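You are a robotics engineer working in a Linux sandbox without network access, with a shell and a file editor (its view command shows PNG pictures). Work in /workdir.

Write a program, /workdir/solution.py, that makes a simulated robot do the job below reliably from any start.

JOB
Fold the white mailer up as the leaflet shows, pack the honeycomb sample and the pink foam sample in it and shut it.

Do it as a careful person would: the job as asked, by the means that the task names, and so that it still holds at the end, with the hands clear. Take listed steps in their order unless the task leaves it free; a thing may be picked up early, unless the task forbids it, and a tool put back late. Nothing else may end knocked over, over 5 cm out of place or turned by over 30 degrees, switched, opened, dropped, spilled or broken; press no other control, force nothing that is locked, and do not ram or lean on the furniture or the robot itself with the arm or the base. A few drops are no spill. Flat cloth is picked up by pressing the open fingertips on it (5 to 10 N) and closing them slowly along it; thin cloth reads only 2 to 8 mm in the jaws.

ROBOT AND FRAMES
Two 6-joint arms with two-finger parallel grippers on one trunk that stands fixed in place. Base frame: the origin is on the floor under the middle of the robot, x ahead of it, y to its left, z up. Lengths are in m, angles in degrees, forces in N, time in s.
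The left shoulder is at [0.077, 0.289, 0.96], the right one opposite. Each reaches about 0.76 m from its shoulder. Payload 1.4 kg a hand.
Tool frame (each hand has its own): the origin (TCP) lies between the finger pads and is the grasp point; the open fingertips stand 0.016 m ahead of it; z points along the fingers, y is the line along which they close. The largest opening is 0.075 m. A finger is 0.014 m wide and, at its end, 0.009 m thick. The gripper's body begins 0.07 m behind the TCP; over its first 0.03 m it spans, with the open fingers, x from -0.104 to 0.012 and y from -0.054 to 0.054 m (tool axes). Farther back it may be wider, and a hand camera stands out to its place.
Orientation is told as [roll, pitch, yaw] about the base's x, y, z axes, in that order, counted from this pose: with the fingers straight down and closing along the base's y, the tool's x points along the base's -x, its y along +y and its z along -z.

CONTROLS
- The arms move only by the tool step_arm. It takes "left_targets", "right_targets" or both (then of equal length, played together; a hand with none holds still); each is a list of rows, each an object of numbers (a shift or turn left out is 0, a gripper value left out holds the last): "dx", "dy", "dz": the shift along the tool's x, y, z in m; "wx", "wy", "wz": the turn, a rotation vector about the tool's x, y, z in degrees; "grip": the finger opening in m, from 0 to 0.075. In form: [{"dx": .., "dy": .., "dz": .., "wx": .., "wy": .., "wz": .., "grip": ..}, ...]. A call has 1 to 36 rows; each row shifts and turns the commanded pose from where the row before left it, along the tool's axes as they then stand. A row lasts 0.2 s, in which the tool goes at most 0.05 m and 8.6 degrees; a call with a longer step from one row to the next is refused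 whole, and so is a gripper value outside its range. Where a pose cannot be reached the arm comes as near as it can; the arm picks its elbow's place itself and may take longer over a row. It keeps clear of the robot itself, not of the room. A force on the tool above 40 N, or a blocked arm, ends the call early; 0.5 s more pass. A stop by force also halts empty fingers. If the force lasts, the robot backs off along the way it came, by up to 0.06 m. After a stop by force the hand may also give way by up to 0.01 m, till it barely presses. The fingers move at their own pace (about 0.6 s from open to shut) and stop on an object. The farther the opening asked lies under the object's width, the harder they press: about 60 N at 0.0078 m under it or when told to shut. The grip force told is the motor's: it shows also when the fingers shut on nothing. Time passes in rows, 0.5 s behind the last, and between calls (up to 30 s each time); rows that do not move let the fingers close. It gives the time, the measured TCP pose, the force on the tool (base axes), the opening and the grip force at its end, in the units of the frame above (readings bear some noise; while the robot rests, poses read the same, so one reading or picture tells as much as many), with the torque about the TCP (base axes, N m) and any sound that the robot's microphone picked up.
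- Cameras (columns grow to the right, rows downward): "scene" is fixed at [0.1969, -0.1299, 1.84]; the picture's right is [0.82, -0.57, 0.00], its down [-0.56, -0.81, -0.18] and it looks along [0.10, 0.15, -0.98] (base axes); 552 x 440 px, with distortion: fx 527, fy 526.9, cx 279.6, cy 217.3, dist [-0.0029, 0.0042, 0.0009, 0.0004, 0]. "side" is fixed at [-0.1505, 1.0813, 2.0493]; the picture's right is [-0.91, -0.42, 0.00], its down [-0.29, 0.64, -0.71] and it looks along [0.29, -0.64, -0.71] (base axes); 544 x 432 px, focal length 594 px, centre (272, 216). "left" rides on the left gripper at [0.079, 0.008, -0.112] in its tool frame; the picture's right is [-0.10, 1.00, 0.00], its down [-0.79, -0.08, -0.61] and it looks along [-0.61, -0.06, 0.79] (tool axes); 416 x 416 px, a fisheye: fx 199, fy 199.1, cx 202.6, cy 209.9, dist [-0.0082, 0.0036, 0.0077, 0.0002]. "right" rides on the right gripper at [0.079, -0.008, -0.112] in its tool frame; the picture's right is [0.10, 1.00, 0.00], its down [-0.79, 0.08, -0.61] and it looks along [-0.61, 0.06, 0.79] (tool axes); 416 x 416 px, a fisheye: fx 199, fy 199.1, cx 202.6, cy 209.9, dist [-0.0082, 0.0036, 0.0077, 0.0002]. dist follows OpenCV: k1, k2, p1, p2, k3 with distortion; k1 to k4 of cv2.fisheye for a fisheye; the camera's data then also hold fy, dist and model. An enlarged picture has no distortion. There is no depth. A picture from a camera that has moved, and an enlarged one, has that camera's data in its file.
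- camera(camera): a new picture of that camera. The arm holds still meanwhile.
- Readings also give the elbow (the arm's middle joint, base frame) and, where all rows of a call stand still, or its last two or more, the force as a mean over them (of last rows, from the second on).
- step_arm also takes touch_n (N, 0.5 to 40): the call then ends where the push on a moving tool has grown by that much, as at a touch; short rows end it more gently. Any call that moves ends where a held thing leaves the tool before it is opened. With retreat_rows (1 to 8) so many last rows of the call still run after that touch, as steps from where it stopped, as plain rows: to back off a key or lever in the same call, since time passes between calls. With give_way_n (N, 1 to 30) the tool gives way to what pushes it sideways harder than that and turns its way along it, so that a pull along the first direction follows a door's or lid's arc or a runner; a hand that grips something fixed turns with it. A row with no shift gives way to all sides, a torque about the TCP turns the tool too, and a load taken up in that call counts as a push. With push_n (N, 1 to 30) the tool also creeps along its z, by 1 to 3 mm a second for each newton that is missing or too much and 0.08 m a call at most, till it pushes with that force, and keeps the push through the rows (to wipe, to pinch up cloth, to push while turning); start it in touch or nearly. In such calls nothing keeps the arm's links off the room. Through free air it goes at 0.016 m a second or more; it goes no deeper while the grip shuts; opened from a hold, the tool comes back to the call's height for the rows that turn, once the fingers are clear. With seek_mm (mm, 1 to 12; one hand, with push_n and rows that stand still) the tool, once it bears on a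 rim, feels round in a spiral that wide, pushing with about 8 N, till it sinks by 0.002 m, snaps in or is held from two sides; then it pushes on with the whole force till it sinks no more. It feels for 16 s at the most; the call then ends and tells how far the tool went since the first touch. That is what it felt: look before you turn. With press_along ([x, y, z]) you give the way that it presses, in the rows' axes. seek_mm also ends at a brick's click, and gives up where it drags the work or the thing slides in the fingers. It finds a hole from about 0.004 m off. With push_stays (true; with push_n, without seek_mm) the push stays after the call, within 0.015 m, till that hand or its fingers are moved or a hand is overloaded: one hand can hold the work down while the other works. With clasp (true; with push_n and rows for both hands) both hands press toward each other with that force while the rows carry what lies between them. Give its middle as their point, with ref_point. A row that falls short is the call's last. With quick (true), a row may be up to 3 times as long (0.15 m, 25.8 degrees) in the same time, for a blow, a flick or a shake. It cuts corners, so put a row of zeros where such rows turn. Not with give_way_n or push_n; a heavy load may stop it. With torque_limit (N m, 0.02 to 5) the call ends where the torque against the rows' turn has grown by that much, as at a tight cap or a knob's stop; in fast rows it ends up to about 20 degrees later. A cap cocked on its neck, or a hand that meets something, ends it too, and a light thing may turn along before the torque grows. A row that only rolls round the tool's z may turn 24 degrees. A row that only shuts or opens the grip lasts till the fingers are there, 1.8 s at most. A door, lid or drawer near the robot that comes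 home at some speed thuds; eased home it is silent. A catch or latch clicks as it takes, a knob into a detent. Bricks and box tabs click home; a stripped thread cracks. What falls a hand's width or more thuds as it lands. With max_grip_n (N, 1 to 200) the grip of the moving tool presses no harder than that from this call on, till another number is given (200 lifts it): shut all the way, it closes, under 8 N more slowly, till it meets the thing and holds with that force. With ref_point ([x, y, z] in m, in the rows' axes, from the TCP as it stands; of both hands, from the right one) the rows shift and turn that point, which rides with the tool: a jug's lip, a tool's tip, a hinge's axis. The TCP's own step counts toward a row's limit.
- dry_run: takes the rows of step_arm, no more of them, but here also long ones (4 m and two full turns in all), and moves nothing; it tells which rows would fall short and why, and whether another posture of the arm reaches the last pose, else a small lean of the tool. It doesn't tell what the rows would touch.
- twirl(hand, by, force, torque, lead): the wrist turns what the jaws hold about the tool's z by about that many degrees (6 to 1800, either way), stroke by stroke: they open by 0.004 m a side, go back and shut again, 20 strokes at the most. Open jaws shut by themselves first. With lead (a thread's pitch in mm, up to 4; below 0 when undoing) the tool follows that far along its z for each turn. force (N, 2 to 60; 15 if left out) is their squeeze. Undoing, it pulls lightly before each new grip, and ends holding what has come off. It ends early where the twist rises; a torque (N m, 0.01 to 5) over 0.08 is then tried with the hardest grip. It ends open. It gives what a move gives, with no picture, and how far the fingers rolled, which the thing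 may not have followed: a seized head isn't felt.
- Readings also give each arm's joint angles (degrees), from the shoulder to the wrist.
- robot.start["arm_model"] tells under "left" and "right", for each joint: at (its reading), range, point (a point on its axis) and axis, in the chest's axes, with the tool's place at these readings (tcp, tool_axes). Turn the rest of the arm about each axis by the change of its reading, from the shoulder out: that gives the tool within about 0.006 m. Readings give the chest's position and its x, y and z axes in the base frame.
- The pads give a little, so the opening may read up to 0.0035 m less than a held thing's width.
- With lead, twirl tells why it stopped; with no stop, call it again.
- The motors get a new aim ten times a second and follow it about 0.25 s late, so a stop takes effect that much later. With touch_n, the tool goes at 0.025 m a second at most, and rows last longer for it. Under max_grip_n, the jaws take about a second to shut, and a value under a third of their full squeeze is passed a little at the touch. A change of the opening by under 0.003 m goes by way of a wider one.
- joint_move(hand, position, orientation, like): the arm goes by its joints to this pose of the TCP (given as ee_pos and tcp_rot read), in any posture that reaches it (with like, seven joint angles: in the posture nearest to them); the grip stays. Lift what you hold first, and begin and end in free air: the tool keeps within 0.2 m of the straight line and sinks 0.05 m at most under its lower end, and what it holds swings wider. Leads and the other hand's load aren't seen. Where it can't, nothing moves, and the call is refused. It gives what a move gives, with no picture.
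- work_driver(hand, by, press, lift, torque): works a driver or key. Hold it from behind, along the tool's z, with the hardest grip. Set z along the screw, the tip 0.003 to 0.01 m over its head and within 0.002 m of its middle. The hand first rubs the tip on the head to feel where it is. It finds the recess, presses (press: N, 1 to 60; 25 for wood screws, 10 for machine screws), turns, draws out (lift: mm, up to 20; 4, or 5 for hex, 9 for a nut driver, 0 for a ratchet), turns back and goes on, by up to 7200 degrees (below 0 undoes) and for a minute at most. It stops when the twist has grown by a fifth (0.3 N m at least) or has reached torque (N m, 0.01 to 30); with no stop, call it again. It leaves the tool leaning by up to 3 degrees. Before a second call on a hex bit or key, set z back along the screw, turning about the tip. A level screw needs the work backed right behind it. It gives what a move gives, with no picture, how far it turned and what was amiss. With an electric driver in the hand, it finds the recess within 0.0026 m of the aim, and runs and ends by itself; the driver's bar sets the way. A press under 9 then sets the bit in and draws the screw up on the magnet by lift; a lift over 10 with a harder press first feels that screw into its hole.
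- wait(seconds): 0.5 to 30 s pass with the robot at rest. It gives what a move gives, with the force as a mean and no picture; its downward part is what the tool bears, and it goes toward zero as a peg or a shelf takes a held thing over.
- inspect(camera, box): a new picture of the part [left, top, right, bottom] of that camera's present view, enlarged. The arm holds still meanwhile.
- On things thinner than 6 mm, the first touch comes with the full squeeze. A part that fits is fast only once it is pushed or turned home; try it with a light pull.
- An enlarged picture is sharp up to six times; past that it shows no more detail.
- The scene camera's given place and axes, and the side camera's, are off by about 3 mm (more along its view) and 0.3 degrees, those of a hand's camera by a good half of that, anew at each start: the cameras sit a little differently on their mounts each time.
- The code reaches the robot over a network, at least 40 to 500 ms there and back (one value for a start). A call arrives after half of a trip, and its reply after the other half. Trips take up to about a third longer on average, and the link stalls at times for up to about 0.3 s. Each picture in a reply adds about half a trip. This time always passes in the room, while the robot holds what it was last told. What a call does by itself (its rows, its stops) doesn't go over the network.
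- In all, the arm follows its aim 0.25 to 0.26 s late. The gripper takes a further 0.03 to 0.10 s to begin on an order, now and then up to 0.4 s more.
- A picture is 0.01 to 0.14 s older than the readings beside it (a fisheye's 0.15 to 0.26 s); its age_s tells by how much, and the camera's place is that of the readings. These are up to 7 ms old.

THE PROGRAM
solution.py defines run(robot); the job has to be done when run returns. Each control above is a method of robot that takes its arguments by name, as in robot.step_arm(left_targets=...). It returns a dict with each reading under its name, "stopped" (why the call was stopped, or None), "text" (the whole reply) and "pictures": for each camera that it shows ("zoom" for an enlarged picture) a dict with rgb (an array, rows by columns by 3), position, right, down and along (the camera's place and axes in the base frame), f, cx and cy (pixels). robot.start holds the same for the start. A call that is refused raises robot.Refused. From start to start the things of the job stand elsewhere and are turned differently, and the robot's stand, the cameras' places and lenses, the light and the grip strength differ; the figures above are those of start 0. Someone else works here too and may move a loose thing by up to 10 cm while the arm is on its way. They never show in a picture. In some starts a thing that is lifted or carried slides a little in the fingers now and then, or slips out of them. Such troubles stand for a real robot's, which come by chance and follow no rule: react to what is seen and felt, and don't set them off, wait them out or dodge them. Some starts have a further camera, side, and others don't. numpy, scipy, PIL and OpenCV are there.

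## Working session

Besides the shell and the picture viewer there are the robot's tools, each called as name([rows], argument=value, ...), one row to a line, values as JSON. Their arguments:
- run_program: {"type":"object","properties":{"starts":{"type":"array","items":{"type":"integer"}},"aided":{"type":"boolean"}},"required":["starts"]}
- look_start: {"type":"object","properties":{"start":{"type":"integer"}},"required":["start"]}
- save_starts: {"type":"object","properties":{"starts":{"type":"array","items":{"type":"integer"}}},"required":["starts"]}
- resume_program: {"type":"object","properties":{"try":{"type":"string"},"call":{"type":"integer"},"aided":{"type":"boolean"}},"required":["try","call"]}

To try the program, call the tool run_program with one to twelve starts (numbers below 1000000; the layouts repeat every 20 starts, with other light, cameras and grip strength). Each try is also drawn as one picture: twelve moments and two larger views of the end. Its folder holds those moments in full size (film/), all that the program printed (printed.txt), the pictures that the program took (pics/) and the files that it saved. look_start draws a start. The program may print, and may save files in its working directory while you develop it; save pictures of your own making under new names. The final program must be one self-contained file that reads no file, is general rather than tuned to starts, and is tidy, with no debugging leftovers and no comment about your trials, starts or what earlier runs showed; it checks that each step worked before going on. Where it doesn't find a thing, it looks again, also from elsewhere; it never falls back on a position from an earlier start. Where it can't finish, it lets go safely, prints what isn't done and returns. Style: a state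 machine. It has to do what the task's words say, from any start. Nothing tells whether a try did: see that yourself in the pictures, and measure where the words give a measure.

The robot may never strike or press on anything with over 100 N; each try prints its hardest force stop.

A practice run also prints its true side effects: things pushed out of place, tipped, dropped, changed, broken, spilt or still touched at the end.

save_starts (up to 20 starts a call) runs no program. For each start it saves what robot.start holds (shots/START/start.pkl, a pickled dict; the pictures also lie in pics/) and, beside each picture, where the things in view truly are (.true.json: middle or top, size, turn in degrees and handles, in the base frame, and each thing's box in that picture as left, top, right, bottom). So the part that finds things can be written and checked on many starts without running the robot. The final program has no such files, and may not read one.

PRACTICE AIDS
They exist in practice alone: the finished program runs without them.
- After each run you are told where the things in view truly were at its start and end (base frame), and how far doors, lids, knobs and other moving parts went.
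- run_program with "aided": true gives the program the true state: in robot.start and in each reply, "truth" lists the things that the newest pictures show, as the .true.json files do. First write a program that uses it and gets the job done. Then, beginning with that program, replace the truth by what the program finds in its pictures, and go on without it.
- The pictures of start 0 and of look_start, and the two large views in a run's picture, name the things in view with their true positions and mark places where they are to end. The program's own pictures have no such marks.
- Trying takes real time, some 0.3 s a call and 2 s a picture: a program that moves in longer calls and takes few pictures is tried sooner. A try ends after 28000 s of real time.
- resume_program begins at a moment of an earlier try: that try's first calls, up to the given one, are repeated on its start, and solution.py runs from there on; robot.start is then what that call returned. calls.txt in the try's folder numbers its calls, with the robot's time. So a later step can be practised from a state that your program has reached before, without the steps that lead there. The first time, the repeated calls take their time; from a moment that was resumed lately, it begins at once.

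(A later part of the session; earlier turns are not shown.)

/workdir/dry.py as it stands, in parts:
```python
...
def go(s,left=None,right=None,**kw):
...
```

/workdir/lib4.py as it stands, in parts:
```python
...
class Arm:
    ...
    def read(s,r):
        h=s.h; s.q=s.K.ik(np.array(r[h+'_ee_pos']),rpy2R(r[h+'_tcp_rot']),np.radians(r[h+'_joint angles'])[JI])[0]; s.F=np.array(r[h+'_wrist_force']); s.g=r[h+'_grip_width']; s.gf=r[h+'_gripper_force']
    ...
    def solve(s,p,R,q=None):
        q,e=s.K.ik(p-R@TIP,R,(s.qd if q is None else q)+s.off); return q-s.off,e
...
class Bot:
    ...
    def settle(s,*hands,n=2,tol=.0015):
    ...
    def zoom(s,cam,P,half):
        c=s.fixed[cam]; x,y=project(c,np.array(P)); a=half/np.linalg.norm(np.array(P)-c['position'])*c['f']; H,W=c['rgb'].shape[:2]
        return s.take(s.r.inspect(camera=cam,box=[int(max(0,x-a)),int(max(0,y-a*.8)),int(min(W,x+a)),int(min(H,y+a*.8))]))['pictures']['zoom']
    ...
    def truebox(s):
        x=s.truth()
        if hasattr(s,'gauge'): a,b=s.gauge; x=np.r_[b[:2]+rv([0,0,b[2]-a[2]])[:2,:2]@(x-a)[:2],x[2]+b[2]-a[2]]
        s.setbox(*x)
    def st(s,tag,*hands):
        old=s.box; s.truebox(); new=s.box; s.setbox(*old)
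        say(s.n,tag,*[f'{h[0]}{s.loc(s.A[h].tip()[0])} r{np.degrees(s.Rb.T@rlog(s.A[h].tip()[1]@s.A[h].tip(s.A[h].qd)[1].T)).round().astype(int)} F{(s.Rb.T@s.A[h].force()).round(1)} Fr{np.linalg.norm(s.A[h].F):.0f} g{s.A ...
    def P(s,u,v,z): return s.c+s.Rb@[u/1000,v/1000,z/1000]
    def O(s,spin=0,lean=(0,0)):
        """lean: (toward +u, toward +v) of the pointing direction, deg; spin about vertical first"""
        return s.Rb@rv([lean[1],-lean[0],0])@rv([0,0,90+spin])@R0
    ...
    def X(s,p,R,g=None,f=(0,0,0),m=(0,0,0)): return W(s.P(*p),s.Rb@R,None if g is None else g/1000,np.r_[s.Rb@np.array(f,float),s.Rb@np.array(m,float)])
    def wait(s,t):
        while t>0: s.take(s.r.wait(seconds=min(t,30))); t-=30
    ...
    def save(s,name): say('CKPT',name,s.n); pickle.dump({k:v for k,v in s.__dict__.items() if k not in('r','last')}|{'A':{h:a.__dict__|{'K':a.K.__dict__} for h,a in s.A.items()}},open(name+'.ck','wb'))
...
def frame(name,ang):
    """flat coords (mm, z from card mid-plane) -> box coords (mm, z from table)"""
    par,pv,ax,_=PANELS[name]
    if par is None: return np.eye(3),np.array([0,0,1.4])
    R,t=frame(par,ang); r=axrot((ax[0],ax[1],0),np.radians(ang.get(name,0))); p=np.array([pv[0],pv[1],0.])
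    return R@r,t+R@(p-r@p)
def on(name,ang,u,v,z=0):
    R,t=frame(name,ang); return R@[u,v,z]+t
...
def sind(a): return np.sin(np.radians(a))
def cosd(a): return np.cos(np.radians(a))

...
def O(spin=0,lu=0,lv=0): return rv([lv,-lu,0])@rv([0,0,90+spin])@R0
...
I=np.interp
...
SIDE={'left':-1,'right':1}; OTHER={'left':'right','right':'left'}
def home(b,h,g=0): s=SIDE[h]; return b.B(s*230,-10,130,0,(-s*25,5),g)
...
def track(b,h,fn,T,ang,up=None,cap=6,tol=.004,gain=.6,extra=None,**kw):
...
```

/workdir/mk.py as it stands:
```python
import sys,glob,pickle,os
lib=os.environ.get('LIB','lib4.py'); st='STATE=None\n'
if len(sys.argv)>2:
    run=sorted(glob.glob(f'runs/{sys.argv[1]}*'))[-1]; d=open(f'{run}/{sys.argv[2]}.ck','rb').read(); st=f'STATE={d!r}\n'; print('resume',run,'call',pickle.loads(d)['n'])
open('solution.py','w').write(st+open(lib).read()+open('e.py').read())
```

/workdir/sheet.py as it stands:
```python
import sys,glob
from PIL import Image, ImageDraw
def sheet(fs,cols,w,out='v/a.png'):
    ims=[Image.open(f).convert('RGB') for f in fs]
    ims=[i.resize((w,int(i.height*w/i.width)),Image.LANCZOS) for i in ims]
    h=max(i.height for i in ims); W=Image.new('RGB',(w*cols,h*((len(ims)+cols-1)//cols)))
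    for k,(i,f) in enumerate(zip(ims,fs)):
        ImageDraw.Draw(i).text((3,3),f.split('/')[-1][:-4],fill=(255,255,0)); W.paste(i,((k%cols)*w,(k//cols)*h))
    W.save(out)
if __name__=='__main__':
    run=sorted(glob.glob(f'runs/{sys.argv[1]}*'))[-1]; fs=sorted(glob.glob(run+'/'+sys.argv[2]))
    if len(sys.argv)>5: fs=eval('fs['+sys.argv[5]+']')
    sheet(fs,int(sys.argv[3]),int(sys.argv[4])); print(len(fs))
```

View /workdir/v/a.png

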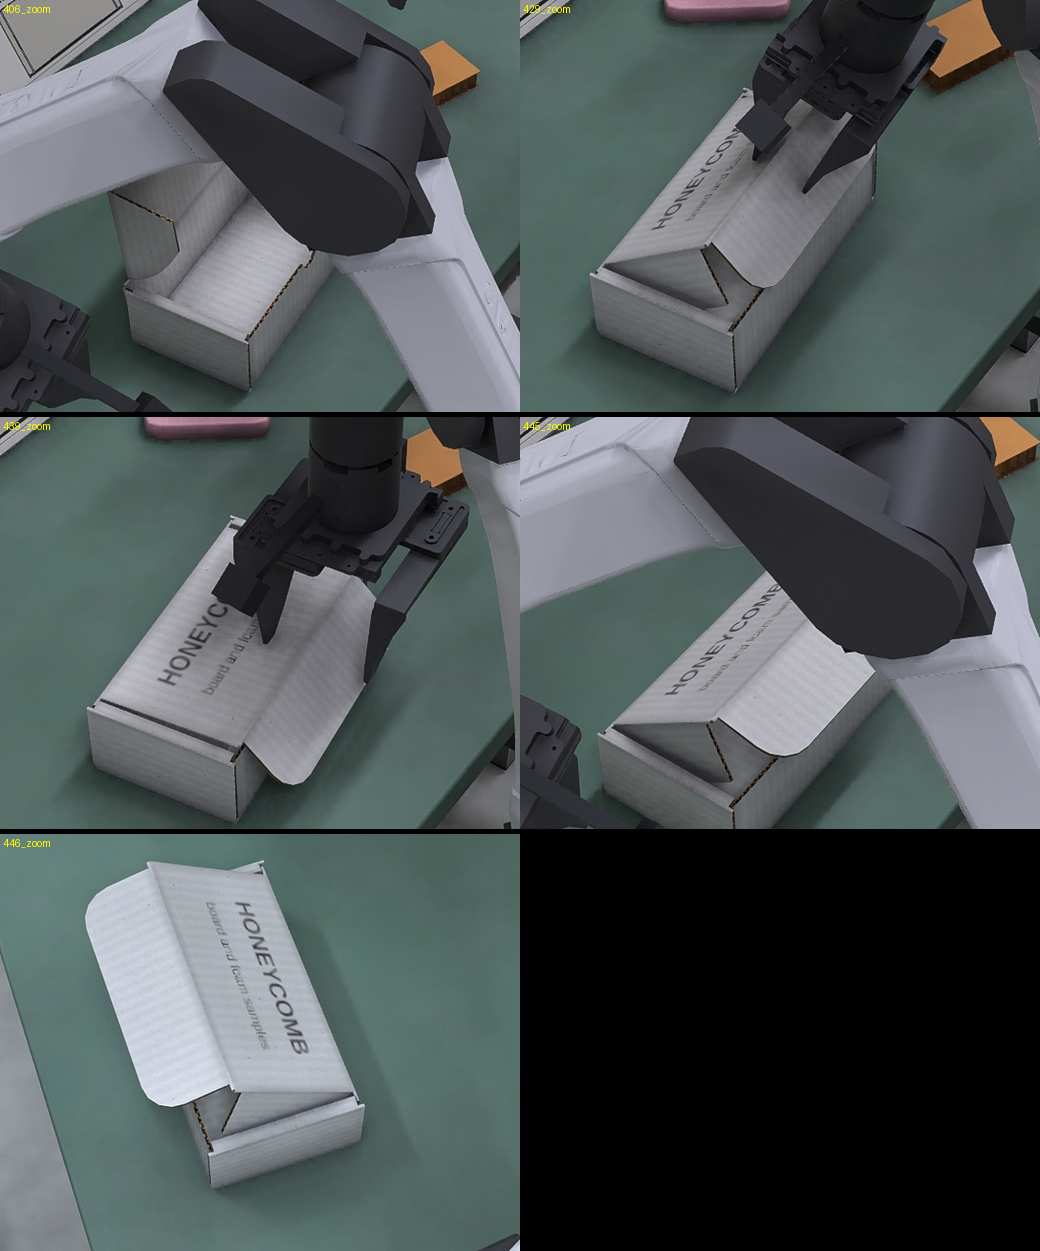

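```bash
cd /workdir
cp e.py e_roof.py; cat > e.py <<'E'
def touch(c,n,R): return c+R[:,0]*7*np.tanh(3*n@R[:,0])+R[:,1]*6.5*np.tanh(3*n@R[:,1])
def tuckpush(b,h,S,la,t,Ml=0,Mt=0,gap=0,r=32):
    A=S|{'lid':la,'tuck':t}; P=lambda A:on('tuck',A,0,209.9+r,-1.4); n=-frame('tuck',A)[0][:,2]; s=SIDE[h]
    R=O(s*90,-s*30,I(la,[0,50],[20,35])); J=np.array([(P(A|{k:A[k]+1})-P(A))[1:] for k in('lid','tuck')])*.0573
    return b.X(touch(P(A)+n*gap,n,R),R,0,np.r_[0,np.linalg.solve(J,[Ml,Mt])])
def run(robot):
    b=Bot(robot); h='right'; o='left'; S={'front':91,'back':87,'wingL':94,'wingR':94}|{k+s:90 for k in('fear','bear','outer','top','inner') for s in'LR'}; b.truebox(); b.ang=S|{'tuck':61}
    stop=lambda z,v=0,f=0:b.X((-15,112+v,z),O(-90,10,0),74,(0,0,-f))
    b.go(left=[b.X((-190,110,120),O(-60,20,5),74),stop(60,22),stop(8,22)],v=.03,w=8); b.settle(o); b.go(left=[stop(5,0)],v=.005); b.settle(o); b.go(left=[stop(0,0,3),stop(0,0,10)],v=.004); b.st('stop',o); b.zoom('side',b.P(0,0,70),.2)
    K=[(0,61,0,.02),(3,75,.08,.07),(6,88,.16,.11),(10,98,.26,.14),(17,100,.24,.15),(25,100,.14,.15),(33,103,.12,.16),(41,110,.12,.17),(48,116,.12,.18),(54,116,.13,.18),(60,113,.15,.17),(66,108,.2,.15)]
    def F(i): S['back']=I(i,[0,4],[87,91]); return tuckpush(b,h,S,*K[i])
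    A=lambda i:S|{'lid':K[i][0],'tuck':K[i][1]}
    b.go(right=[b.X((170,0,200),O(60,-35,15)),tuckpush(b,h,S,0,61,gap=35),tuckpush(b,h,S,0,61,gap=10)],v=.03,w=8); b.settle(h); b.st('above',h)
    x=track(b,h,F,range(9),A,cap=8,tol=.005,v=.005); b.zoom('side',b.P(0,0,70),.17); b.st('mid',o); b.save('roof')
    x=track(b,h,F,range(9,12),A,cap=8,tol=.004,v=.004,extra=x); b.zoom('side',b.P(0,0,70),.17)
    b.go(right=[tuckpush(b,h,S,66,104),tuckpush(b,h,S,66,104,gap=15)],v=.004); b.st('off',h)
    R=O(90,-30,20); top=lambda la,gap=0,f=0:b.X(on('lid',S|{'lid':la},0,192,-4.4-gap),R,0,(0,0,-f))
    b.go(right=[b.X((10,-65,125),R),top(66,25),top(66,5)]); b.ang=S|{'lid':90,'tuck':90}
    for la,f in((75,2),(83,3),(90,4),(92,8)): b.go(right=[top(la,0,f)],v=.004); b.st(la,h)
    b.wait(10); b.go(right=[top(90,2),top(90,40)],v=.005); b.st('rest',h); b.go(left=[stop(0,0,3),stop(4,5),stop(90,20)]); b.go(left=[home(b,o)],right=[home(b,h)],v=.03,w=8)
    b.wait(20); b.st('later'); b.zoom('scene',b.P(0,0,70),.17); b.save('shut')
E
ALL=1 python dry.py 057 flaps | cut -c1-200; python mk.py 057 flaps
```

```text
9 {'l': '56..77 53..62 70..81 -64..-59'}  
9 {'l': '71..71 48..48 81..81 -63..-63'} l.shank/back=2@0 l.shank/lid=-1@0 l.body/lid=-1@0 
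9 {'l': '71..71 47..47 81..81 -63..-63'} l.shank/back=1@0 l.shank/lid=-1@0 l.body/lid=-1@0 
13 {'r': '45..95 35..48 64..82 -46..-32'} l.shank/back=1@0 l.shank/lid=-1@0 l.body/lid=-1@0 (1, 'fore', 'shank', 1)
384 {'r': '61..61 37..37 82..82 -45..-45'} l.shank/back=1@0 l.shank/lid=-1@0 l.body/lid=-1@0 (1, 'fore', 'body', 0)
384 {'r': '69..69 32..32 84..84 -44..-44'} l.shank/back=1@0 l.shank/lid=-1@0 l.body/lid=2@0 (2, 'fore', 'body', 0)
384 {'r': '75..75 27..27 85..85 -43..-43'} l.shank/back=2@0 l.shank/lid=0@0 l.body/lid=5@0 (2, 'fore', 'body', 0)
384 {'r': '81..81 22..22 87..87 -42..-42'} l.shank/back=3@0 l.shank/lid=2@0 (2, 'fore', 'body', 0)
384 {'r': '88..88 16..16 89..89 -41..-41'}  (7, 'fore', 'body', 0)
384 {'r': '94..94 10..10 92..92 -40..-40'}  (10, 'fore', 'wrist', 0)
384 {'r': '99..99 4..4 95..95 -39..-39'}  (14, 'fore', 'wrist', 0)
384 {'r': '103..103 -2..-2 98..98 -39..-39'}  (27, 'fore', 'wrist', 0)
384 {'r': '106..106 -7..-7 100..100 -39..-39'}  (33, 'fore', 'wrist', 0)
384 {'r': '108..108 -10..-10 101..101 -39..-39'}  
384 {'r': '109..109 -12..-12 101..101 -39..-39'}  
384 {'r': '110..110 -14..-14 101..101 -39..-39'}  
16 {'r': '110..112 -14..-14 102..103 -38..-37'}  
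18 {'r': '87..100 13..17 85..87 -41..-38'}  (3, 'fore', 'wrist', 1)
19 {'r': '94..94 9..9 85..85 -40..-40'}  (5, 'fore', 'wrist', 0)
19 {'r': '95..95 7..7 86..86 -40..-40'}  (13, 'fore', 'wrist', 0)
19 {'r': '96..96 5..5 86..86 -40..-40'}  (16, 'fore', 'wrist', 0)
19 {'r': '97..97 5..5 86..86 -40..-40'}  (16, 'fore', 'wrist', 0)
20 {'r': '93..96 6..12 86..86 -40..-40'}  (10, 'fore', 'wrist', 1)
20 {'l': '52..71 47..67 81..81 -64..-63'}  (9, 'fore', 'wrist', 1)
20 {'l': '102..102 57..57 65..65 -16..-16', 'r': '91..91 45..45 66..66 13..13'}  
resume runs/057_start19 call 346
```

```bash
cd /workdir; python - <<'E'
s=open('e.py').read()
s=s.replace("R=O(s*90,-s*30,I(la,[0,50],[20,35]))","R=O(s*90,-s*20,I(la,[0,50],[15,35]))")
s=s.replace("h='right'; o='left'","h='left'; o='right'").replace("stop=lambda z,v=0,f=0:b.X((-15,112+v,z),O(-90,10,0),74,(0,0,-f))","stop=lambda z,v=0,f=0:b.X((-15,113+v,z),O(90,-42,0),74,(0,0,-f))")
s=s.replace("left=[","LL=[").replace("right=[","left=[").replace("LL=[","right=[")
s=s.replace("b.X((-190,110,120),O(-60,20,5),74),stop(60,22)","b.X((190,125,90),O(60,-40,5),74),stop(30,18)").replace("stop(8,22)","stop(8,18)").replace("b.X((170,0,200),O(60,-35,15))","b.X((-170,0,215),O(-60,20,15))").replace("R=O(90,-30,20)","R=O(-90,15,15)")
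s=s.replace("stop(90,20)]","stop(30,18),b.X((190,125,90),O(60,-40,5))]")
open('e.py','w').write(s)
E
ALL=1 python dry.py 057 flaps | cut -c1-200; python mk.py 057 flaps
```

```text
   ! ik short right 36.3 [ 39.  90.   4.  56.  55. -51.]
   ! ik short right 35.2 [ 39.  92.   4.  54.  55. -51.]
9 {'r': '4..47 52..56 52..55 -51..-43'} r.shank/back=-1@1 r.shank/lid=-1@1 r.body/lid=-1@1 r.body/tuck=-1@1 r.body/wingR=1@1 r.body/back=2@2 
   ! ik short right 18.7 [ 40.  94.   2.  55.  55. -50.]
9 {'r': '2..2 55..55 55..55 -50..-50'} r.shank/back=-1@0 r.shank/lid=1@0 r.body/back=2@0 r.body/lid=-1@0 r.body/tuck=-1@0 r.body/wingR=3@0 
   ! ik short right 18.8 [ 40.  83.  24.  42.  55. -50.]
   ! ik short right 18.8 [ 40.  83.  24.  42.  55. -50.]
9 {'r': '24..24 42..42 55..55 -50..-50'} r.f/table=-5@0 r.shank/base=1@0 r.shank/back=-1@0 r.shank/lid=1@0 r.body/back=1@0 r.body/lid=-1@0 r.body/tuck=3@0 r.body/wingR=3@0 
13 {'l': '89..107 44..56 71..81 -56..-54'} r.f/table=-5@0 r.shank/base=1@0 r.shank/back=-1@0 r.shank/lid=1@0 r.body/back=1@0 r.body/lid=-1@0 r.body/tuck=3@0 r.body/wingR=3@0 (30, 'f', 'body', 2)
384 {'l': '99..99 42..42 82..82 -55..-55'} r.f/table=-5@0 r.shank/base=1@0 r.shank/back=-1@0 r.shank/lid=1@0 r.body/back=1@0 r.body/lid=-1@0 r.body/tuck=3@0 r.body/wingR=3@0 (24, 'f', 'body', 0)
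384 {'l': '105..105 37..37 83..83 -53..-53'} r.f/table=-5@0 r.shank/base=1@0 r.shank/back=-1@0 r.shank/lid=1@0 r.body/back=1@0 r.body/lid=2@0 r.body/tuck=4@0 r.body/wingR=3@0 (19, 'f', 'body', 0)
384 {'l': '111..111 33..33 84..84 -52..-52'} r.f/table=-5@0 r.shank/base=1@0 r.shank/back=-1@0 r.shank/lid=0@0 r.body/back=0@0 r.body/lid=-1@0 r.body/tuck=3@0 r.body/wingR=4@0 (20, 'f', 'body', 0)
384 {'l': '116..116 28..28 86..86 -51..-51'} r.f/table=-5@0 r.shank/base=1@0 r.shank/back=-1@0 r.shank/lid=-1@0 r.body/back=0@0 r.body/lid=-1@0 r.body/tuck=6@0 r.body/wingR=4@0 (31, 'f', 'body', 0)
384 {'l': '123..123 22..22 89..89 -49..-49'} r.f/table=-5@0 r.shank/base=1@0 r.shank/back=-1@0 r.shank/lid=-1@0 r.body/back=-1@0 r.body/lid=-1@0 r.body/wingR=4@0 
384 {'l': '130..130 15..15 92..92 -47..-47'} r.f/table=-5@0 r.shank/base=1@0 r.shank/back=-1@0 r.shank/lid=-1@0 r.body/back=0@0 r.body/lid=-1@0 r.body/wingR=4@0 
384 {'l': '136..136 8..8 96..96 -45..-45'} r.f/table=-5@0 r.shank/base=1@0 r.shank/back=-1@0 r.shank/lid=-1@0 r.body/back=0@0 r.body/lid=-1@0 r.body/wingR=5@0 
384 {'l': '141..141 0..0 99..99 -45..-45'} r.f/table=-5@0 r.shank/base=1@0 r.shank/back=-1@0 r.shank/lid=-1@0 r.body/back=0@0 r.body/lid=-1@0 r.body/wingR=7@0 
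384 {'l': '145..145 -7..-7 102..102 -44..-44'} r.f/table=-5@0 r.shank/base=1@0 r.shank/back=-1@0 r.shank/lid=-1@0 r.body/back=0@0 r.body/lid=-1@0 
384 {'l': '147..147 -11..-11 103..103 -44..-44'} r.f/table=-5@0 r.shank/base=1@0 r.shank/back=-1@0 r.shank/lid=-1@0 r.body/back=0@0 r.body/lid=-1@0 
384 {'l': '148..148 -14..-14 103..103 -43..-43'} r.f/table=-5@0 r.shank/base=1@0 r.shank/back=-1@0 r.shank/lid=-1@0 r.body/back=0@0 r.body/lid=0@0 
384 {'l': '149..149 -17..-17 103..103 -43..-43'} r.f/table=-5@0 r.shank/base=1@0 r.shank/back=-1@0 r.shank/lid=-1@0 r.body/back=0@0 r.body/lid=-1@0 
16 {'l': '150..151 -17..-16 104..105 -42..-40'} r.f/table=-5@0 r.shank/base=1@0 r.shank/back=-1@0 r.shank/lid=-1@0 r.body/back=0@0 r.body/lid=-1@0 
18 {'l': '117..124 24..29 88..91 -50..-42'} r.f/table=-5@0 r.shank/base=1@0 r.shank/back=-1@0 r.shank/lid=-1@0 r.body/back=0@0 r.body/lid=-1@0 (21, 'body', 'wrist', 1)
19 {'l': '124..124 20..20 89..89 -48..-48'} r.f/table=-5@0 r.shank/base=1@0 r.shank/back=-1@0 r.shank/lid=-1@0 r.body/back=0@0 r.body/lid=-1@0 
19 {'l': '126..126 17..17 89..89 -48..-48'} r.f/table=-5@0 r.shank/base=1@0 r.shank/back=-1@0 r.shank/lid=-1@0 r.body/back=0@0 r.body/lid=-1@0 
19 {'l': '127..127 15..15 89..89 -48..-48'} r.f/table=-5@0 r.shank/base=1@0 r.shank/back=-1@0 r.shank/lid=-1@0 r.body/back=0@0 r.body/lid=-1@0 
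19 {'l': '127..127 14..14 89..89 -48..-48'} r.f/table=-5@0 r.shank/base=1@0 r.shank/back=-1@0 r.shank/lid=-1@0 r.body/back=0@0 r.body/lid=-1@0 
20 {'l': '123..127 16..25 89..89 -48..-48'} r.f/table=-5@0 r.shank/base=1@0 r.shank/back=-1@0 r.shank/lid=-1@0 r.body/back=0@0 r.body/lid=-1@0 (34, 'body', 'fore', 1)
   ! ik short right 18.6 [ 40.  94.   2.  54.  55. -50.]
   ! ik short right 22.9 [ 39.  94.   2.  55.  55. -50.]
   ! ik short right 35.3 [ 39.  91.   2.  58.  55. -51.]
   ! ik short right 345.3 [ 19. 118.   2.  85.  52. -44.]
20 {'r': '2..2 54..85 52..55 -51..-44'} r.f/table=-201@3 r.shank/base=1@0 r.shank/back=-1@0 r.shank/lid=-1@0 r.body/back=-1@0 r.body/lid=-1@0 r.shank/table=-194@3 r.body/table=-147@3 r.cam/table=-102@
   ! ik short right 324.5 [ 18. 118.   2.  85.  65.  11.]
20 {'l': '102..102 57..57 65..65 -16..-16', 'r': '2..2 85..85 65..65 11..11'} r.f/table=-168@0 r.shank/table=-161@0 r.body/table=-157@0 r.cam/table=-66@0 r.wrist/table=-111@0 r.fore/table=-6@0 
resume runs/057_start19 call 346
```

```bash
cd /workdir; python - <<'E'
s=open('e.py').read()
s=s.replace("b.X((-15,113+v,z),O(90,-42,0),74,(0,0,-f))","b.X((35,68+v,z+5),O(0,-50,0),0,(0,0,-f))").replace("b.X((190,125,90),O(60,-40,5),74)","b.X((160,85,70),O(0,-45,5),0)").replace("b.X((190,125,90),O(60,-40,5))","b.X((160,85,70),O(0,-45,5))")
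s=s.replace("on('tuck',A,0,209.9+r","on('tuck',A,50,209.9+r").replace("stop(30,18),stop(8,18)","stop(20,14),stop(8,14)").replace("stop(30,18)","stop(20,14)")
open('e.py','w').write(s)
E
ALL=1 python dry.py 057 flaps | cut -c1-200; python mk.py 057 flaps
```

```text
9 {'r': '43..65 30..36 45..47 17..33'}  
9 {'r': '53..53 24..24 45..45 33..33'} r.body/lid=-1@0 r.body/outerR=5@0 r.body/wingR=-1@0 
9 {'r': '53..53 23..23 45..45 33..33'} r.body/back=3@0 r.body/lid=-1@0 r.body/bearR=4@0 r.body/outerR=3@0 r.body/topR=6@0 r.body/wingR=-1@0 
13 {'l': '81..107 45..56 71..84 -54..-49'} r.body/back=3@0 r.body/lid=-1@0 r.body/bearR=4@0 r.body/outerR=3@0 r.body/topR=6@0 r.body/wingR=-1@0 
384 {'l': '92..92 43..43 84..84 -49..-49'} r.body/back=3@0 r.body/lid=-1@0 r.body/bearR=4@0 r.body/outerR=3@0 r.body/topR=6@0 r.body/wingR=-1@0 
384 {'l': '97..97 38..38 85..85 -48..-48'} r.body/back=3@0 r.body/lid=0@0 r.body/bearR=4@0 r.body/outerR=3@0 r.body/topR=6@0 r.body/wingR=0@0 
384 {'l': '103..103 34..34 87..87 -46..-46'} r.body/back=4@0 r.body/lid=2@0 r.body/bearR=5@0 r.body/outerR=3@0 r.body/topR=6@0 r.body/wingR=2@0 
384 {'l': '108..108 29..29 89..89 -45..-45'} r.body/back=4@0 r.body/lid=5@0 r.body/bearR=5@0 r.body/outerR=3@0 r.body/topR=6@0 r.body/wingR=5@0 
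384 {'l': '115..115 23..23 92..92 -43..-43'} r.body/back=5@0 r.body/bearR=6@0 r.body/outerR=3@0 r.body/topR=6@0 
384 {'l': '121..121 17..17 96..96 -41..-41'} r.body/back=6@0 r.body/bearR=6@0 r.body/outerR=3@0 r.body/topR=6@0 
384 {'l': '127..127 10..10 99..99 -40..-40'} r.body/back=6@0 r.body/bearR=6@0 r.body/outerR=3@0 r.body/topR=6@0 
384 {'l': '132..132 2..2 103..103 -39..-39'} r.body/back=6@0 r.body/bearR=6@0 r.body/outerR=3@0 r.body/topR=6@0 
384 {'l': '135..135 -5..-5 106..106 -39..-39'} r.body/back=6@0 r.body/bearR=6@0 r.body/outerR=3@0 r.body/topR=6@0 
384 {'l': '137..137 -8..-8 107..107 -39..-39'} r.body/back=6@0 r.body/bearR=6@0 r.body/outerR=3@0 r.body/topR=6@0 
384 {'l': '138..138 -11..-11 107..107 -38..-38'} r.body/back=6@0 r.body/bearR=6@0 r.body/outerR=3@0 r.body/topR=6@0 
384 {'l': '140..140 -13..-13 107..107 -37..-37'} r.body/back=6@0 r.body/bearR=6@0 r.body/outerR=3@0 r.body/topR=6@0 
16 {'l': '140..141 -13..-12 108..109 -37..-35'} r.body/back=6@0 r.body/bearR=6@0 r.body/outerR=3@0 r.body/topR=6@0 
18 {'l': '117..124 24..29 88..91 -50..-42'} r.body/back=6@0 r.body/bearR=6@0 r.body/outerR=3@0 r.body/topR=6@0 
19 {'l': '124..124 20..20 89..89 -48..-48'} r.body/back=6@0 r.body/bearR=6@0 r.body/outerR=3@0 r.body/topR=6@0 
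19 {'l': '126..126 17..17 89..89 -48..-48'} r.body/back=6@0 r.body/bearR=6@0 r.body/outerR=3@0 r.body/topR=6@0 
19 {'l': '127..127 15..15 89..89 -48..-48'} r.body/back=6@0 r.body/bearR=6@0 r.body/outerR=3@0 r.body/topR=6@0 
19 {'l': '127..127 14..14 89..89 -48..-48'} r.body/back=6@0 r.body/bearR=6@0 r.body/outerR=3@0 r.body/topR=6@0 
20 {'l': '123..127 16..25 89..89 -48..-48'} r.body/back=6@0 r.body/bearR=6@0 r.body/outerR=3@0 r.body/topR=6@0 
20 {'r': '44..65 23..36 45..47 17..33'} r.body/back=6@0 r.body/bearR=6@0 r.body/outerR=3@0 r.body/topR=6@0 
20 {'l': '102..102 57..57 65..65 -16..-16', 'r': '91..91 45..45 66..66 13..13'}  
resume runs/057_start19 call 346
```

```bash
cd /workdir; sed -i 's/b.X((35,68+v,z+5),O(0,-50,0)/b.X((45,64+v,z+5),O(0,-50,-3)/' e.py; ./dd 057 flaps 6
```

```text
9 {'r': '50..50 30..30 43..43 31..31'} r.body/lid=-1@0 r.body/wingR=-1@0 
9 {'r': '49..49 29..29 43..43 31..31'} r.body/lid=-1@0 r.body/wingR=-1@0 
13 {'l': '81..107 45..56 71..84 -54..-49'} r.body/lid=-1@0 r.body/wingR=-1@0 
384 {'l': '92..92 43..43 84..84 -49..-49'} r.body/lid=-1@0 r.body/wingR=-1@0 
384 {'l': '97..97 38..38 85..85 -48..-48'} r.body/lid=1@0 r.body/wingR=1@0 
384 {'l': '103..103 34..34 87..87 -46..-46'} r.body/lid=4@0 r.body/wingR=4@0 
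resume runs/057_start19 call 346
```

resume_program(try="057_start19", call=346, aided=true)

```text
start 19: the program ran to its end; ended at 959 s after 50 calls; force stops 0; side effects: none; picture: runs/059_start19/film.png
truly, at the start (base frame, m): white mailer middle [0.319, 0.122, 0.741], turned -91.0 degrees; honeycomb sample middle [0.42, -0.144, 0.749], turned 72.0 degrees; white mailer inside top [0.323, 0.122, 0.743], turned -91.0 degrees; pink foam sample middle [0.605, -0.082, 0.748], turned 38.0 degrees; white mailer front wall middle [0.238, 0.123, 0.741], turned to -0.0 degrees (shut 90.0, open 0.0); white mailer back wall middle [0.4, 0.121, 0.741], turned to -0.0 degrees (shut 90.0, open 0.0); white mailer left outer wall middle [0.32, 0.25, 0.741], turned to -0.0 degrees (shut 90.0, open 0.0); white mailer left front ear middle [0.241, 0.24, 0.741], turned to -0.0 degrees (shut 90.0, open 0.0); white mailer right outer wall middle [0.318, -0.006, 0.741], turned to -0.0 degrees (shut 90.0, open 0.0); white mailer left back ear middle [0.4, 0.238, 0.741], turned to 0.0 degrees (shut 90.0, open 0.0); white mailer right front ear middle [0.238, 0.005, 0.741], turned to -0.0 degrees (shut 90.0, open 0.0); white mailer left wall top middle [0.321, 0.283, 0.741], turned to -0.0 degrees (shut 90.0, open 0.0); white mailer right back ear middle [0.397, 0.004, 0.741], turned to 0.0 degrees (shut 90.0, open 0.0); white mailer right wall top middle [0.317, -0.039, 0.741], turned to -0.0 degrees (shut 90.0, open 0.0); white mailer lid middle [0.48, 0.12, 0.741], turned to -0.0 degrees (shut 90.0, open 0.0); white mailer left inner wall middle [0.321, 0.315, 0.741], turned to -0.0 degrees (shut 90.0, open 0.0)
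truly, at the end (base frame, m): white mailer middle [0.447, 0.145, 0.741], turned -100.0 degrees; honeycomb sample middle [0.42, -0.144, 0.749], turned 72.0 degrees; white mailer inside top [0.451, 0.144, 0.743], turned -100.0 degrees; pink foam sample middle [0.605, -0.082, 0.748], turned 38.0 degrees; white mailer right lid wing middle [0.438, 0.058, 0.83], turned to 89.3 degrees (shut 90.0, open 0.0); white mailer right wall top middle [0.431, 0.051, 0.801], turned to 77.0 degrees (shut 90.0, open 0.0); white mailer left front ear middle [0.432, 0.244, 0.771], turned to 89.4 degrees (shut 90.0, open 0.0); white mailer left lid wing middle [0.467, 0.228, 0.83], turned to 95.5 degrees (shut 90.0, open 0.0); white mailer left wall top middle [0.463, 0.239, 0.801], turned to 80.4 degrees (shut 90.0, open 0.0); white mailer right outer wall middle [0.43, 0.048, 0.771], turned to 89.7 degrees (shut 90.0, open 0.0); white mailer right back ear middle [0.459, 0.046, 0.77], turned to 89.5 degrees (shut 90.0, open 0.0); white mailer right inner wall middle [0.431, 0.055, 0.773], turned to 102.1 degrees (shut 90.0, open 0.0); white mailer left outer wall middle [0.464, 0.242, 0.771], turned to 89.6 degrees (shut 90.0, open 0.0); white mailer right front ear middle [0.4, 0.057, 0.771], turned to 89.4 degrees (shut 90.0, open 0.0); white mailer left inner wall middle [0.463, 0.235, 0.773], turned to 98.8 degrees (shut 90.0, open 0.0); white mailer tuck flap middle [0.417, 0.15, 0.879], turned to 64.7 degrees (shut 90.0, open 0.0)
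truly, parts that move: white mailer front wall turns from 90 (shut) to 0 (open) degrees: -0 at the start, -0 to 91.1 on the way, 85 at the end; white mailer back wall turns from 90 (shut) to 0 (open) degrees: -0 at the start, -0 to 91.3 on the way, 89.7 at the end; white mailer left outer wall turns from 90 (shut) to 0 (open) degrees: -0 at the start, -0 to 89.6 on the way, 89.6 at the end; white mailer left front ear turns from 90 (shut) to 0 (open) degrees: -0 at the start, -0 to 89.4 on the way, 89.4 at the end; white mailer right outer wall turns from 90 (shut) to 0 (open) degrees: -0 at the start, -0 to 89.7 on the way, 89.7 at the end; white mailer left back ear turns from 90 (shut) to 0 (open) degrees: 0 at the start, 0 to 89.5 on the way, 89.4 at the end; white mailer right front ear turns from 90 (shut) to 0 (open) degrees: -0 at the start, -0 to 89.4 on the way, 89.4 at the end; white mailer left wall top turns from 90 (shut) to 0 (open) degrees: -0 at the start, -0 to 80.4 on the way, 80.4 at the end
```

```bash
cd /workdir; ./lg 'fear|bear|outer|top|inner'; python sheet.py 059 'pics/*zoom.png' 2 520
```

```text
355 stop r[44.7 64.1 0.4] F[-0.9 0.1 8. ] Fr12 g0.0/38 front=91 back=83 wingL=96 tuck=61 wingR=89 | box [-0.5 -1.8] -1.2 
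358 above l[54.7 44. 188.3] F[0.1 0. -0.6] Fr5 g0.0/40 front=91 back=83 wingL=96 tuck=61 wingR=89 | box [-0.6 -1.8] -1.3 
359 0 l[53.9 40.1 180.3] F[0.1 0.2 0.3] Fr5 g0.0/41 front=91 back=83 wingL=96 tuck=74 wingR=89 | box [-0.6 -1.7] -1.4 
360 1 l[53.6 24.8 168.1] F[0.1 0.3 1.2] Fr5 g0.0/40 front=91 back=85 lid=4 wingL=96 tuck=87 wingR=89 | box [-0.6 -1.8] -1.3 
361 2 l[53.2 10.4 157.5] F[0.4 0.3 1.3] Fr5 g0.0/41 front=91 back=89 lid=7 wingL=96 tuck=96 wingR=89 | box [-0.7 -1.8] -1.3 
362 2 l[52.8 10.8 157.6] F[0.3 0.1 1. ] Fr3 g0.0/41 front=91 back=89 lid=7 wingL=96 tuck=96 wingR=89 | box [-0.7 -1.8] -1.3 
363 2 l[53. 11. 157.9] F[0.2 -0.2 0.8] Fr1 g0.0/41 front=91 back=89 lid=6 wingL=96 tuck=96 wingR=89 | box [-0.7 -1.8] -1.3 
364 2 l[53.6 12.7 159.1] F[0.1 -0.3 1. ] Fr3 g0.0/40 front=91 back=89 lid=5 wingL=96 tuck=96 wingR=89 | box [-0.7 -1.8] -1.3 
365 3 l[53.6 5. 153.9] F[-0.9 -1. 4.4] Fr5 g0.0/40 front=91 back=90 lid=8 wingL=96 tuck=99 wingR=89 | box [-0.6 -1.8] -1.3 
366 4 l[53.7 -3.8 148.1] F[-0.8 -0.3 4.1] Fr5 g0.0/40 front=91 back=91 lid=12 wingL=96 tuck=103 wingR=89 | box [-0.6 -1.9] -1.3 
367 4 l[53.8 -4.5 147.7] F[-1. 0.2 4.4] Fr6 g0.0/40 front=91 back=91 lid=12 wingL=96 tuck=103 wingR=89 | box [-0.6 -1.9] -1.3 
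368 4 l[54. -5. 147.4] F[-1.2 0.5 4.9] Fr4 g0.0/40 front=91 back=91 lid=12 wingL=96 tuck=103 wingR=89 | box [-0.6 -1.9] -1.3 
369 4 l[54.1 -7.2 145.3] F[-1.3 0.9 5. ] Fr6 g0.0/40 front=91 back=91 lid=14 wingL=96 tuck=104 wingR=89 | box [-0.6 -1.9] -1.3 
370 5 l[53.5 -20.3 135.8] F[-1.9 -1.3 5.2] Fr4 g0.0/41 front=91 back=91 lid=23 wingL=96 tuck=104 wingR=89 | box [-0.5 -2. ] -1.3 
371 6 l[55.8 -30.5 123.4] F[-2. -2.6 5.7] Fr5 g0.0/41 front=91 back=91 lid=35 wingL=96 tuck=99 wingR=89 | box [1.7 1.9] 0.6 
372 7 l[54.3 -42.8 99.1] F[-0.8 -2.6 2.3] Fr6 g0.0/41 front=91 back=91 lid=51 wingL=96 tuck=101 wingR=89 | box [1.9 1.9] 0.6 
373 7 l[54. -42.2 99.5] F[-0.9 -3. 2.4] Fr7 g0.0/41 front=91 back=91 lid=51 wingL=96 tuck=101 wingR=89 | box [1.9 2.1] 0.6 
374 7 l[54.2 -40.9 100.6] F[-0.8 -3.3 2.6] Fr7 g0.0/41 front=91 back=91 lid=51 wingL=96 tuck=101 wingR=89 | box [1.8 2.5] 0.6 1
375 7 l[54.2 -40.7 100.7] F[-0.6 -3.2 1.8] Fr5 g0.0/40 front=91 back=91 lid=51 wingL=96 tuck=101 wingR=89 | box [2. 2.5] 0.6 1
376 8 l[54.7 -36.1 97.4] F[-1.1 -4.1 2.9] Fr7 g0.0/41 front=91 back=91 lid=53 wingL=96 tuck=110 wingR=89 | box [2.3 2.7] 0.9 2
377 8 l[55. -35.7 97.5] F[-0.9 -3.4 2.8] Fr7 g0.0/40 front=91 back=91 lid=53 wingL=96 tuck=111 wingR=89 | box [2.4 2.4] 1.2 2
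378 8 l[55.2 -35.9 96.8] F[-0.9 -3.1 3.1] Fr6 g0.0/40 front=91 back=91 lid=53 wingL=96 tuck=111 wingR=89 | box [2.5 2.2] 1.1 2
379 8 l[55.1 -36.5 95.9] F[-1. -3.3 3.9] Fr7 g0.0/40 front=91 back=91 lid=54 wingL=96 tuck=111 wingR=89 | box [2.5 2.2] 1.1 2
380 mid r[44.5 64.3 0.4] F[-0.6 -0.1 8.3] Fr12 g0.0/38 front=91 back=91 lid=54 wingL=96 tuck=111 wingR=89 | box [2.5 2.2] 1.1 2
CKPT roof 380
381 9 l[55.4 -42.9 84.3] F[-0.8 -3.6 2.8] Fr7 g0.0/41 front=91 back=91 lid=60 wingL=96 tuck=110 wingR=89 | box [2.6 1.1] 1.5 
382 10 l[55.7 -47.3 74.5] F[-0.9 -4.4 3.6] Fr5 g0.0/40 front=91 back=91 lid=66 wingL=96 tuck=106 wingR=89 | box [2.6 1.1] 1.5 
383 11 l[55.9 -50. 64.9] F[-0.4 -3. 2.7] Fr4 g0.0/41 front=91 back=91 lid=71 wingL=96 tuck=104 wingR=89 | box [2.6 1.1] 1.5 
385 off l[53.6 -67.8 66.1] F[0.5 1.1 -1.5] Fr3 g0.0/40 front=84 back=91 lid=39 wingL=96 tuck=65 wingR=89 | box [2.2 0.9] 1.1 
387 75 l[-8.8 -37.9 77.3] F[-0.7 -0.5 0.7] Fr3 g0.0/40 front=84 back=91 lid=43 wingL=96 tuck=92 wingR=89 | box [-12.3 21.5] -16.2 8
388 83 l[-11.1 -46.1 63.5] F[-0.7 -1.2 2. ] Fr4 g0.0/40 front=84 back=90 lid=44 wingL=96 tuck=97 wingR=89 | box [-13.2 17.6] -15.5 2
389 90 l[-11.7 -47.4 58.5] F[-1.5 -2.9 7.4] Fr8 g0.0/41 front=84 back=90 lid=44 wingL=96 tuck=100 wingR=89 | box [-13.5 16.2] -15.3 
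390 92 l[-11.3 -48.4 57.4] F[-1.4 -3.5 13.8] Fr16 g0.0/40 front=84 back=90 lid=44 wingL=96 tuck=100 wingR=89 | box [-13.5 16.2] -15.3 
392 rest l[-1.7 -34.3 101.5] F[-0.3 -0.5 1. ] Fr3 g0.0/41 front=85 back=90 lid=38 wingL=96 tuck=78 wingR=89 | box [-9.9 18.7] -13.3 10
395 later front=85 back=90 lid=35 wingL=96 tuck=65 wingR=89 | box [-7.9 42.9] -17.2 
CKPT shut 396
5
```

View /workdir/v/a.png

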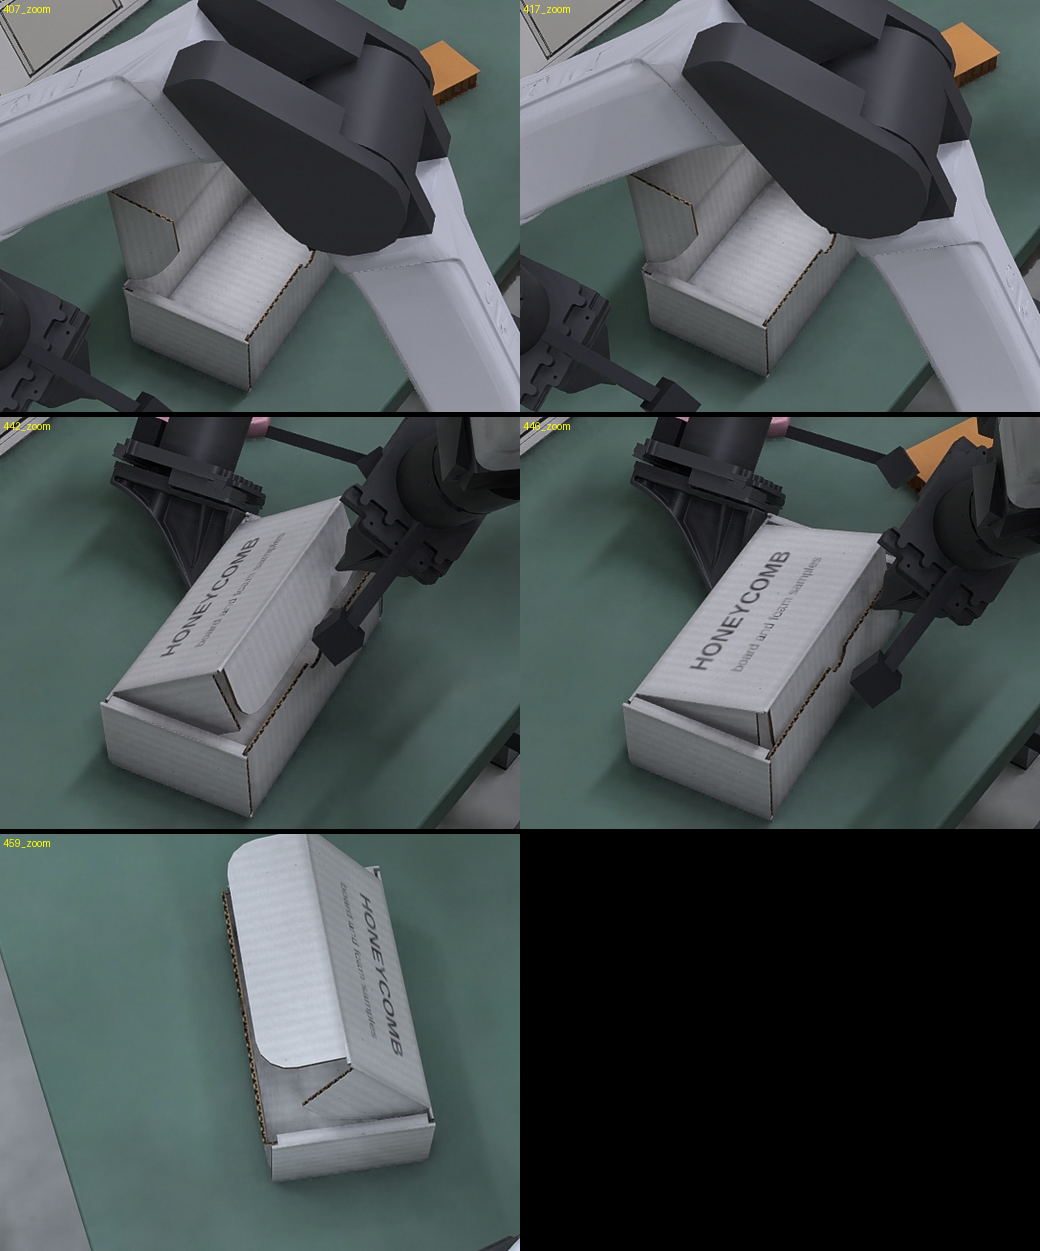

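```bash
cd /workdir
cat > e.py <<'E'
def tuckpush(b,h,S,la,t,Ml=0,Mt=0,gap=0,r=29,g=40):
    A=S|{'lid':la,'tuck':t}; P=lambda A:on('tuck',A,45,209.9+r,-1.4); n=-frame('tuck',A)[0][:,2]; s=SIDE[h]; a=I(la,[0,25,50],[12,14,28])
    R=O(s*90,-s*8,a); J=np.array([(P(A|{k:A[k]+1})-P(A))[1:] for k in('lid','tuck')])*.0573
    return b.X(P(A)+n*gap+np.array([0,cosd(a),sind(a)])*(g/2+I(la,[0,15],[4,0])),R,g,np.r_[0,np.linalg.solve(J,[Ml,Mt])])
def lidpress(b,h,S,la,g,f=0,gap=0,a=18):
    s=SIDE[h]; return b.X(on('lid',S|{'lid':la},45,180,-1.4-gap)-np.array([0,cosd(a),sind(a)])*g/2,O(s*90,-s*8,a),g,(0,0,-f))
def run(robot):
    b=Bot(robot); h='left'; o='right'; S={'front':91,'back':87,'wingL':94,'wingR':94}|{k+s:90 for k in('fear','bear','outer','top','inner') for s in'LR'}; b.truebox(); b.ang=S|{'tuck':61}
    stop=lambda z,v=0,f=0:b.X((45,63+v,z+5),O(0,-50,-3),0,(0,0,-f))
    b.go(right=[b.X((160,85,70),O(0,-45,5),0),stop(20,14),stop(8,14)],v=.03,w=8); b.settle(o); b.go(right=[stop(5,0)],v=.005); b.settle(o); b.go(right=[stop(0,0,3),stop(0,0,10)],v=.004); b.st('stop',o)
    K=[(0,61,0,.02),(3,75,.06,.06),(7,90,.14,.1),(12,100,.28,.13),(19,103,.32,.15),(26,103,.2,.15),(33,103,.14,.16),(41,110,.12,.17),(48,116,.12,.18),(54,116,.13,.18),(60,113,.15,.17),(66,108,.2,.15)]
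    def F(i): S['back']=I(i,[0,3],[85,91]); return tuckpush(b,h,S,*K[i])
    A=lambda i:S|{'lid':K[i][0],'tuck':K[i][1]}
    b.go(left=[b.X((-170,0,215),O(-60,20,15)),tuckpush(b,h,S,0,61,gap=35),tuckpush(b,h,S,0,61,gap=10)],v=.03,w=8); b.settle(h); b.st('above',h)
    x=track(b,h,F,range(12),A,cap=8,tol=.006,v=.005); b.save('in')
    for la,g,f in((71,40,3),(75,60,3),(82,60,4),(88,60,5),(91,60,8),(92,60,12)): b.ang=S|{'lid':la,'tuck':I(la,[70,90],[103,90])}; b.go(left=[lidpress(b,h,S,la,g,f)],v=.004); b.st(la,h)
    b.wait(10); b.zoom('side',b.P(0,0,70),.17); b.go(left=[lidpress(b,h,S,90,60,0,2)],v=.005); b.st('rest',h); b.go(left=[lidpress(b,h,S,90,60,0,60)],v=.005); b.st('rest',h)
    b.go(right=[stop(0,0,3),stop(4,5),stop(20,14),b.X((160,85,70),O(0,-45,5))]); b.go(left=[home(b,h)],right=[home(b,o)],v=.03,w=8)
    b.wait(20); b.st('later'); b.zoom('scene',b.P(0,0,70),.17); b.save('shut')
E
./dd 057 flaps 30
```

```text
10 {'r': '50..50 29..29 43..43 31..31'} r.body/lid=-1@0 r.body/wingR=-1@0 
10 {'r': '50..50 29..29 43..43 31..31'} r.body/lid=-1@0 r.body/wingR=-1@0 
14 {'l': '58..107 56..69 71..92 -54..-50'} r.body/lid=-1@0 r.body/wingR=-1@0 
384 {'l': '70..70 61..61 92..92 -50..-50'} r.body/lid=-1@0 r.body/wingR=-1@0 
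384 {'l': '77..77 57..57 92..92 -49..-49'} r.body/lid=0@0 r.body/wingR=-1@0 
384 {'l': '83..83 53..53 93..93 -48..-48'} r.body/lid=2@0 r.body/wingR=2@0 
resume runs/057_start19 call 346
```

resume_program(try="057_start19", call=346, aided=true)

```text
start 19: the program ran to its end; ended at 953 s after 43 calls; force stops 0; side effects: none; picture: runs/060_start19/film.png
truly, at the start (base frame, m): white mailer middle [0.319, 0.122, 0.741], turned -91.0 degrees; honeycomb sample middle [0.42, -0.144, 0.749], turned 72.0 degrees; white mailer inside top [0.323, 0.122, 0.743], turned -91.0 degrees; pink foam sample middle [0.605, -0.082, 0.748], turned 38.0 degrees; white mailer front wall middle [0.238, 0.123, 0.741], turned to -0.0 degrees (shut 90.0, open 0.0); white mailer back wall middle [0.4, 0.121, 0.741], turned to -0.0 degrees (shut 90.0, open 0.0); white mailer left outer wall middle [0.32, 0.25, 0.741], turned to -0.0 degrees (shut 90.0, open 0.0); white mailer left front ear middle [0.241, 0.24, 0.741], turned to -0.0 degrees (shut 90.0, open 0.0); white mailer right outer wall middle [0.318, -0.006, 0.741], turned to -0.0 degrees (shut 90.0, open 0.0); white mailer left back ear middle [0.4, 0.238, 0.741], turned to 0.0 degrees (shut 90.0, open 0.0); white mailer right front ear middle [0.238, 0.005, 0.741], turned to -0.0 degrees (shut 90.0, open 0.0); white mailer left wall top middle [0.321, 0.283, 0.741], turned to -0.0 degrees (shut 90.0, open 0.0); white mailer right back ear middle [0.397, 0.004, 0.741], turned to 0.0 degrees (shut 90.0, open 0.0); white mailer right wall top middle [0.317, -0.039, 0.741], turned to -0.0 degrees (shut 90.0, open 0.0); white mailer lid middle [0.48, 0.12, 0.741], turned to -0.0 degrees (shut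 90.0, open 0.0); white mailer left inner wall middle [0.321, 0.315, 0.741], turned to -0.0 degrees (shut 90.0, open 0.0)
truly, at the end (base frame, m): white mailer middle [0.398, 0.134, 0.741], turned -84.0 degrees; honeycomb sample middle [0.42, -0.144, 0.749], turned 72.0 degrees; white mailer inside top [0.402, 0.135, 0.743], turned -84.0 degrees; pink foam sample middle [0.605, -0.082, 0.748], turned 38.0 degrees; white mailer left wall top middle [0.388, 0.229, 0.801], turned to 80.5 degrees (shut 90.0, open 0.0); white mailer right wall top middle [0.408, 0.04, 0.801], turned to 77.2 degrees (shut 90.0, open 0.0); white mailer left outer wall middle [0.388, 0.232, 0.771], turned to 89.6 degrees (shut 90.0, open 0.0); white mailer right outer wall middle [0.409, 0.036, 0.771], turned to 89.7 degrees (shut 90.0, open 0.0); white mailer left front ear middle [0.355, 0.225, 0.772], turned to 89.7 degrees (shut 90.0, open 0.0); white mailer left inner wall middle [0.388, 0.225, 0.773], turned to 98.7 degrees (shut 90.0, open 0.0); white mailer right inner wall middle [0.408, 0.043, 0.773], turned to 101.9 degrees (shut 90.0, open 0.0); white mailer right front ear middle [0.376, 0.036, 0.772], turned to 89.4 degrees (shut 90.0, open 0.0); white mailer right lid wing middle [0.409, 0.048, 0.777], turned to 89.4 degrees (shut 90.0, open 0.0); white mailer right back ear middle [0.437, 0.043, 0.769], turned to 89.5 degrees (shut 90.0, open 0.0); white mailer left lid wing middle [0.39, 0.219, 0.777], turned to 95.5 degrees (shut 90.0, open 0.0); white mailer lid middle [0.398, 0.134, 0.798], turned to 91.3 degrees (shut 90.0, open 0.0)
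truly, parts that move: white mailer front wall turns from 90 (shut) to 0 (open) degrees: -0 at the start, -0 to 91.1 on the way, 82.3 at the end; white mailer back wall turns from 90 (shut) to 0 (open) degrees: -0 at the start, -0 to 91.3 on the way, 91.3 at the end; white mailer left outer wall turns from 90 (shut) to 0 (open) degrees: -0 at the start, -0 to 89.6 on the way, 89.6 at the end; white mailer left front ear turns from 90 (shut) to 0 (open) degrees: -0 at the start, -0 to 89.7 on the way, 89.7 at the end; white mailer right outer wall turns from 90 (shut) to 0 (open) degrees: -0 at the start, -0 to 89.7 on the way, 89.7 at the end; white mailer left back ear turns from 90 (shut) to 0 (open) degrees: 0 at the start, 0 to 89.5 on the way, 89.5 at the end; white mailer right front ear turns from 90 (shut) to 0 (open) degrees: -0 at the start, -0 to 89.4 on the way, 89.4 at the end; white mailer left wall top turns from 90 (shut) to 0 (open) degrees: -0 at the start, -0 to 80.5 on the way, 80.5 at the end
```

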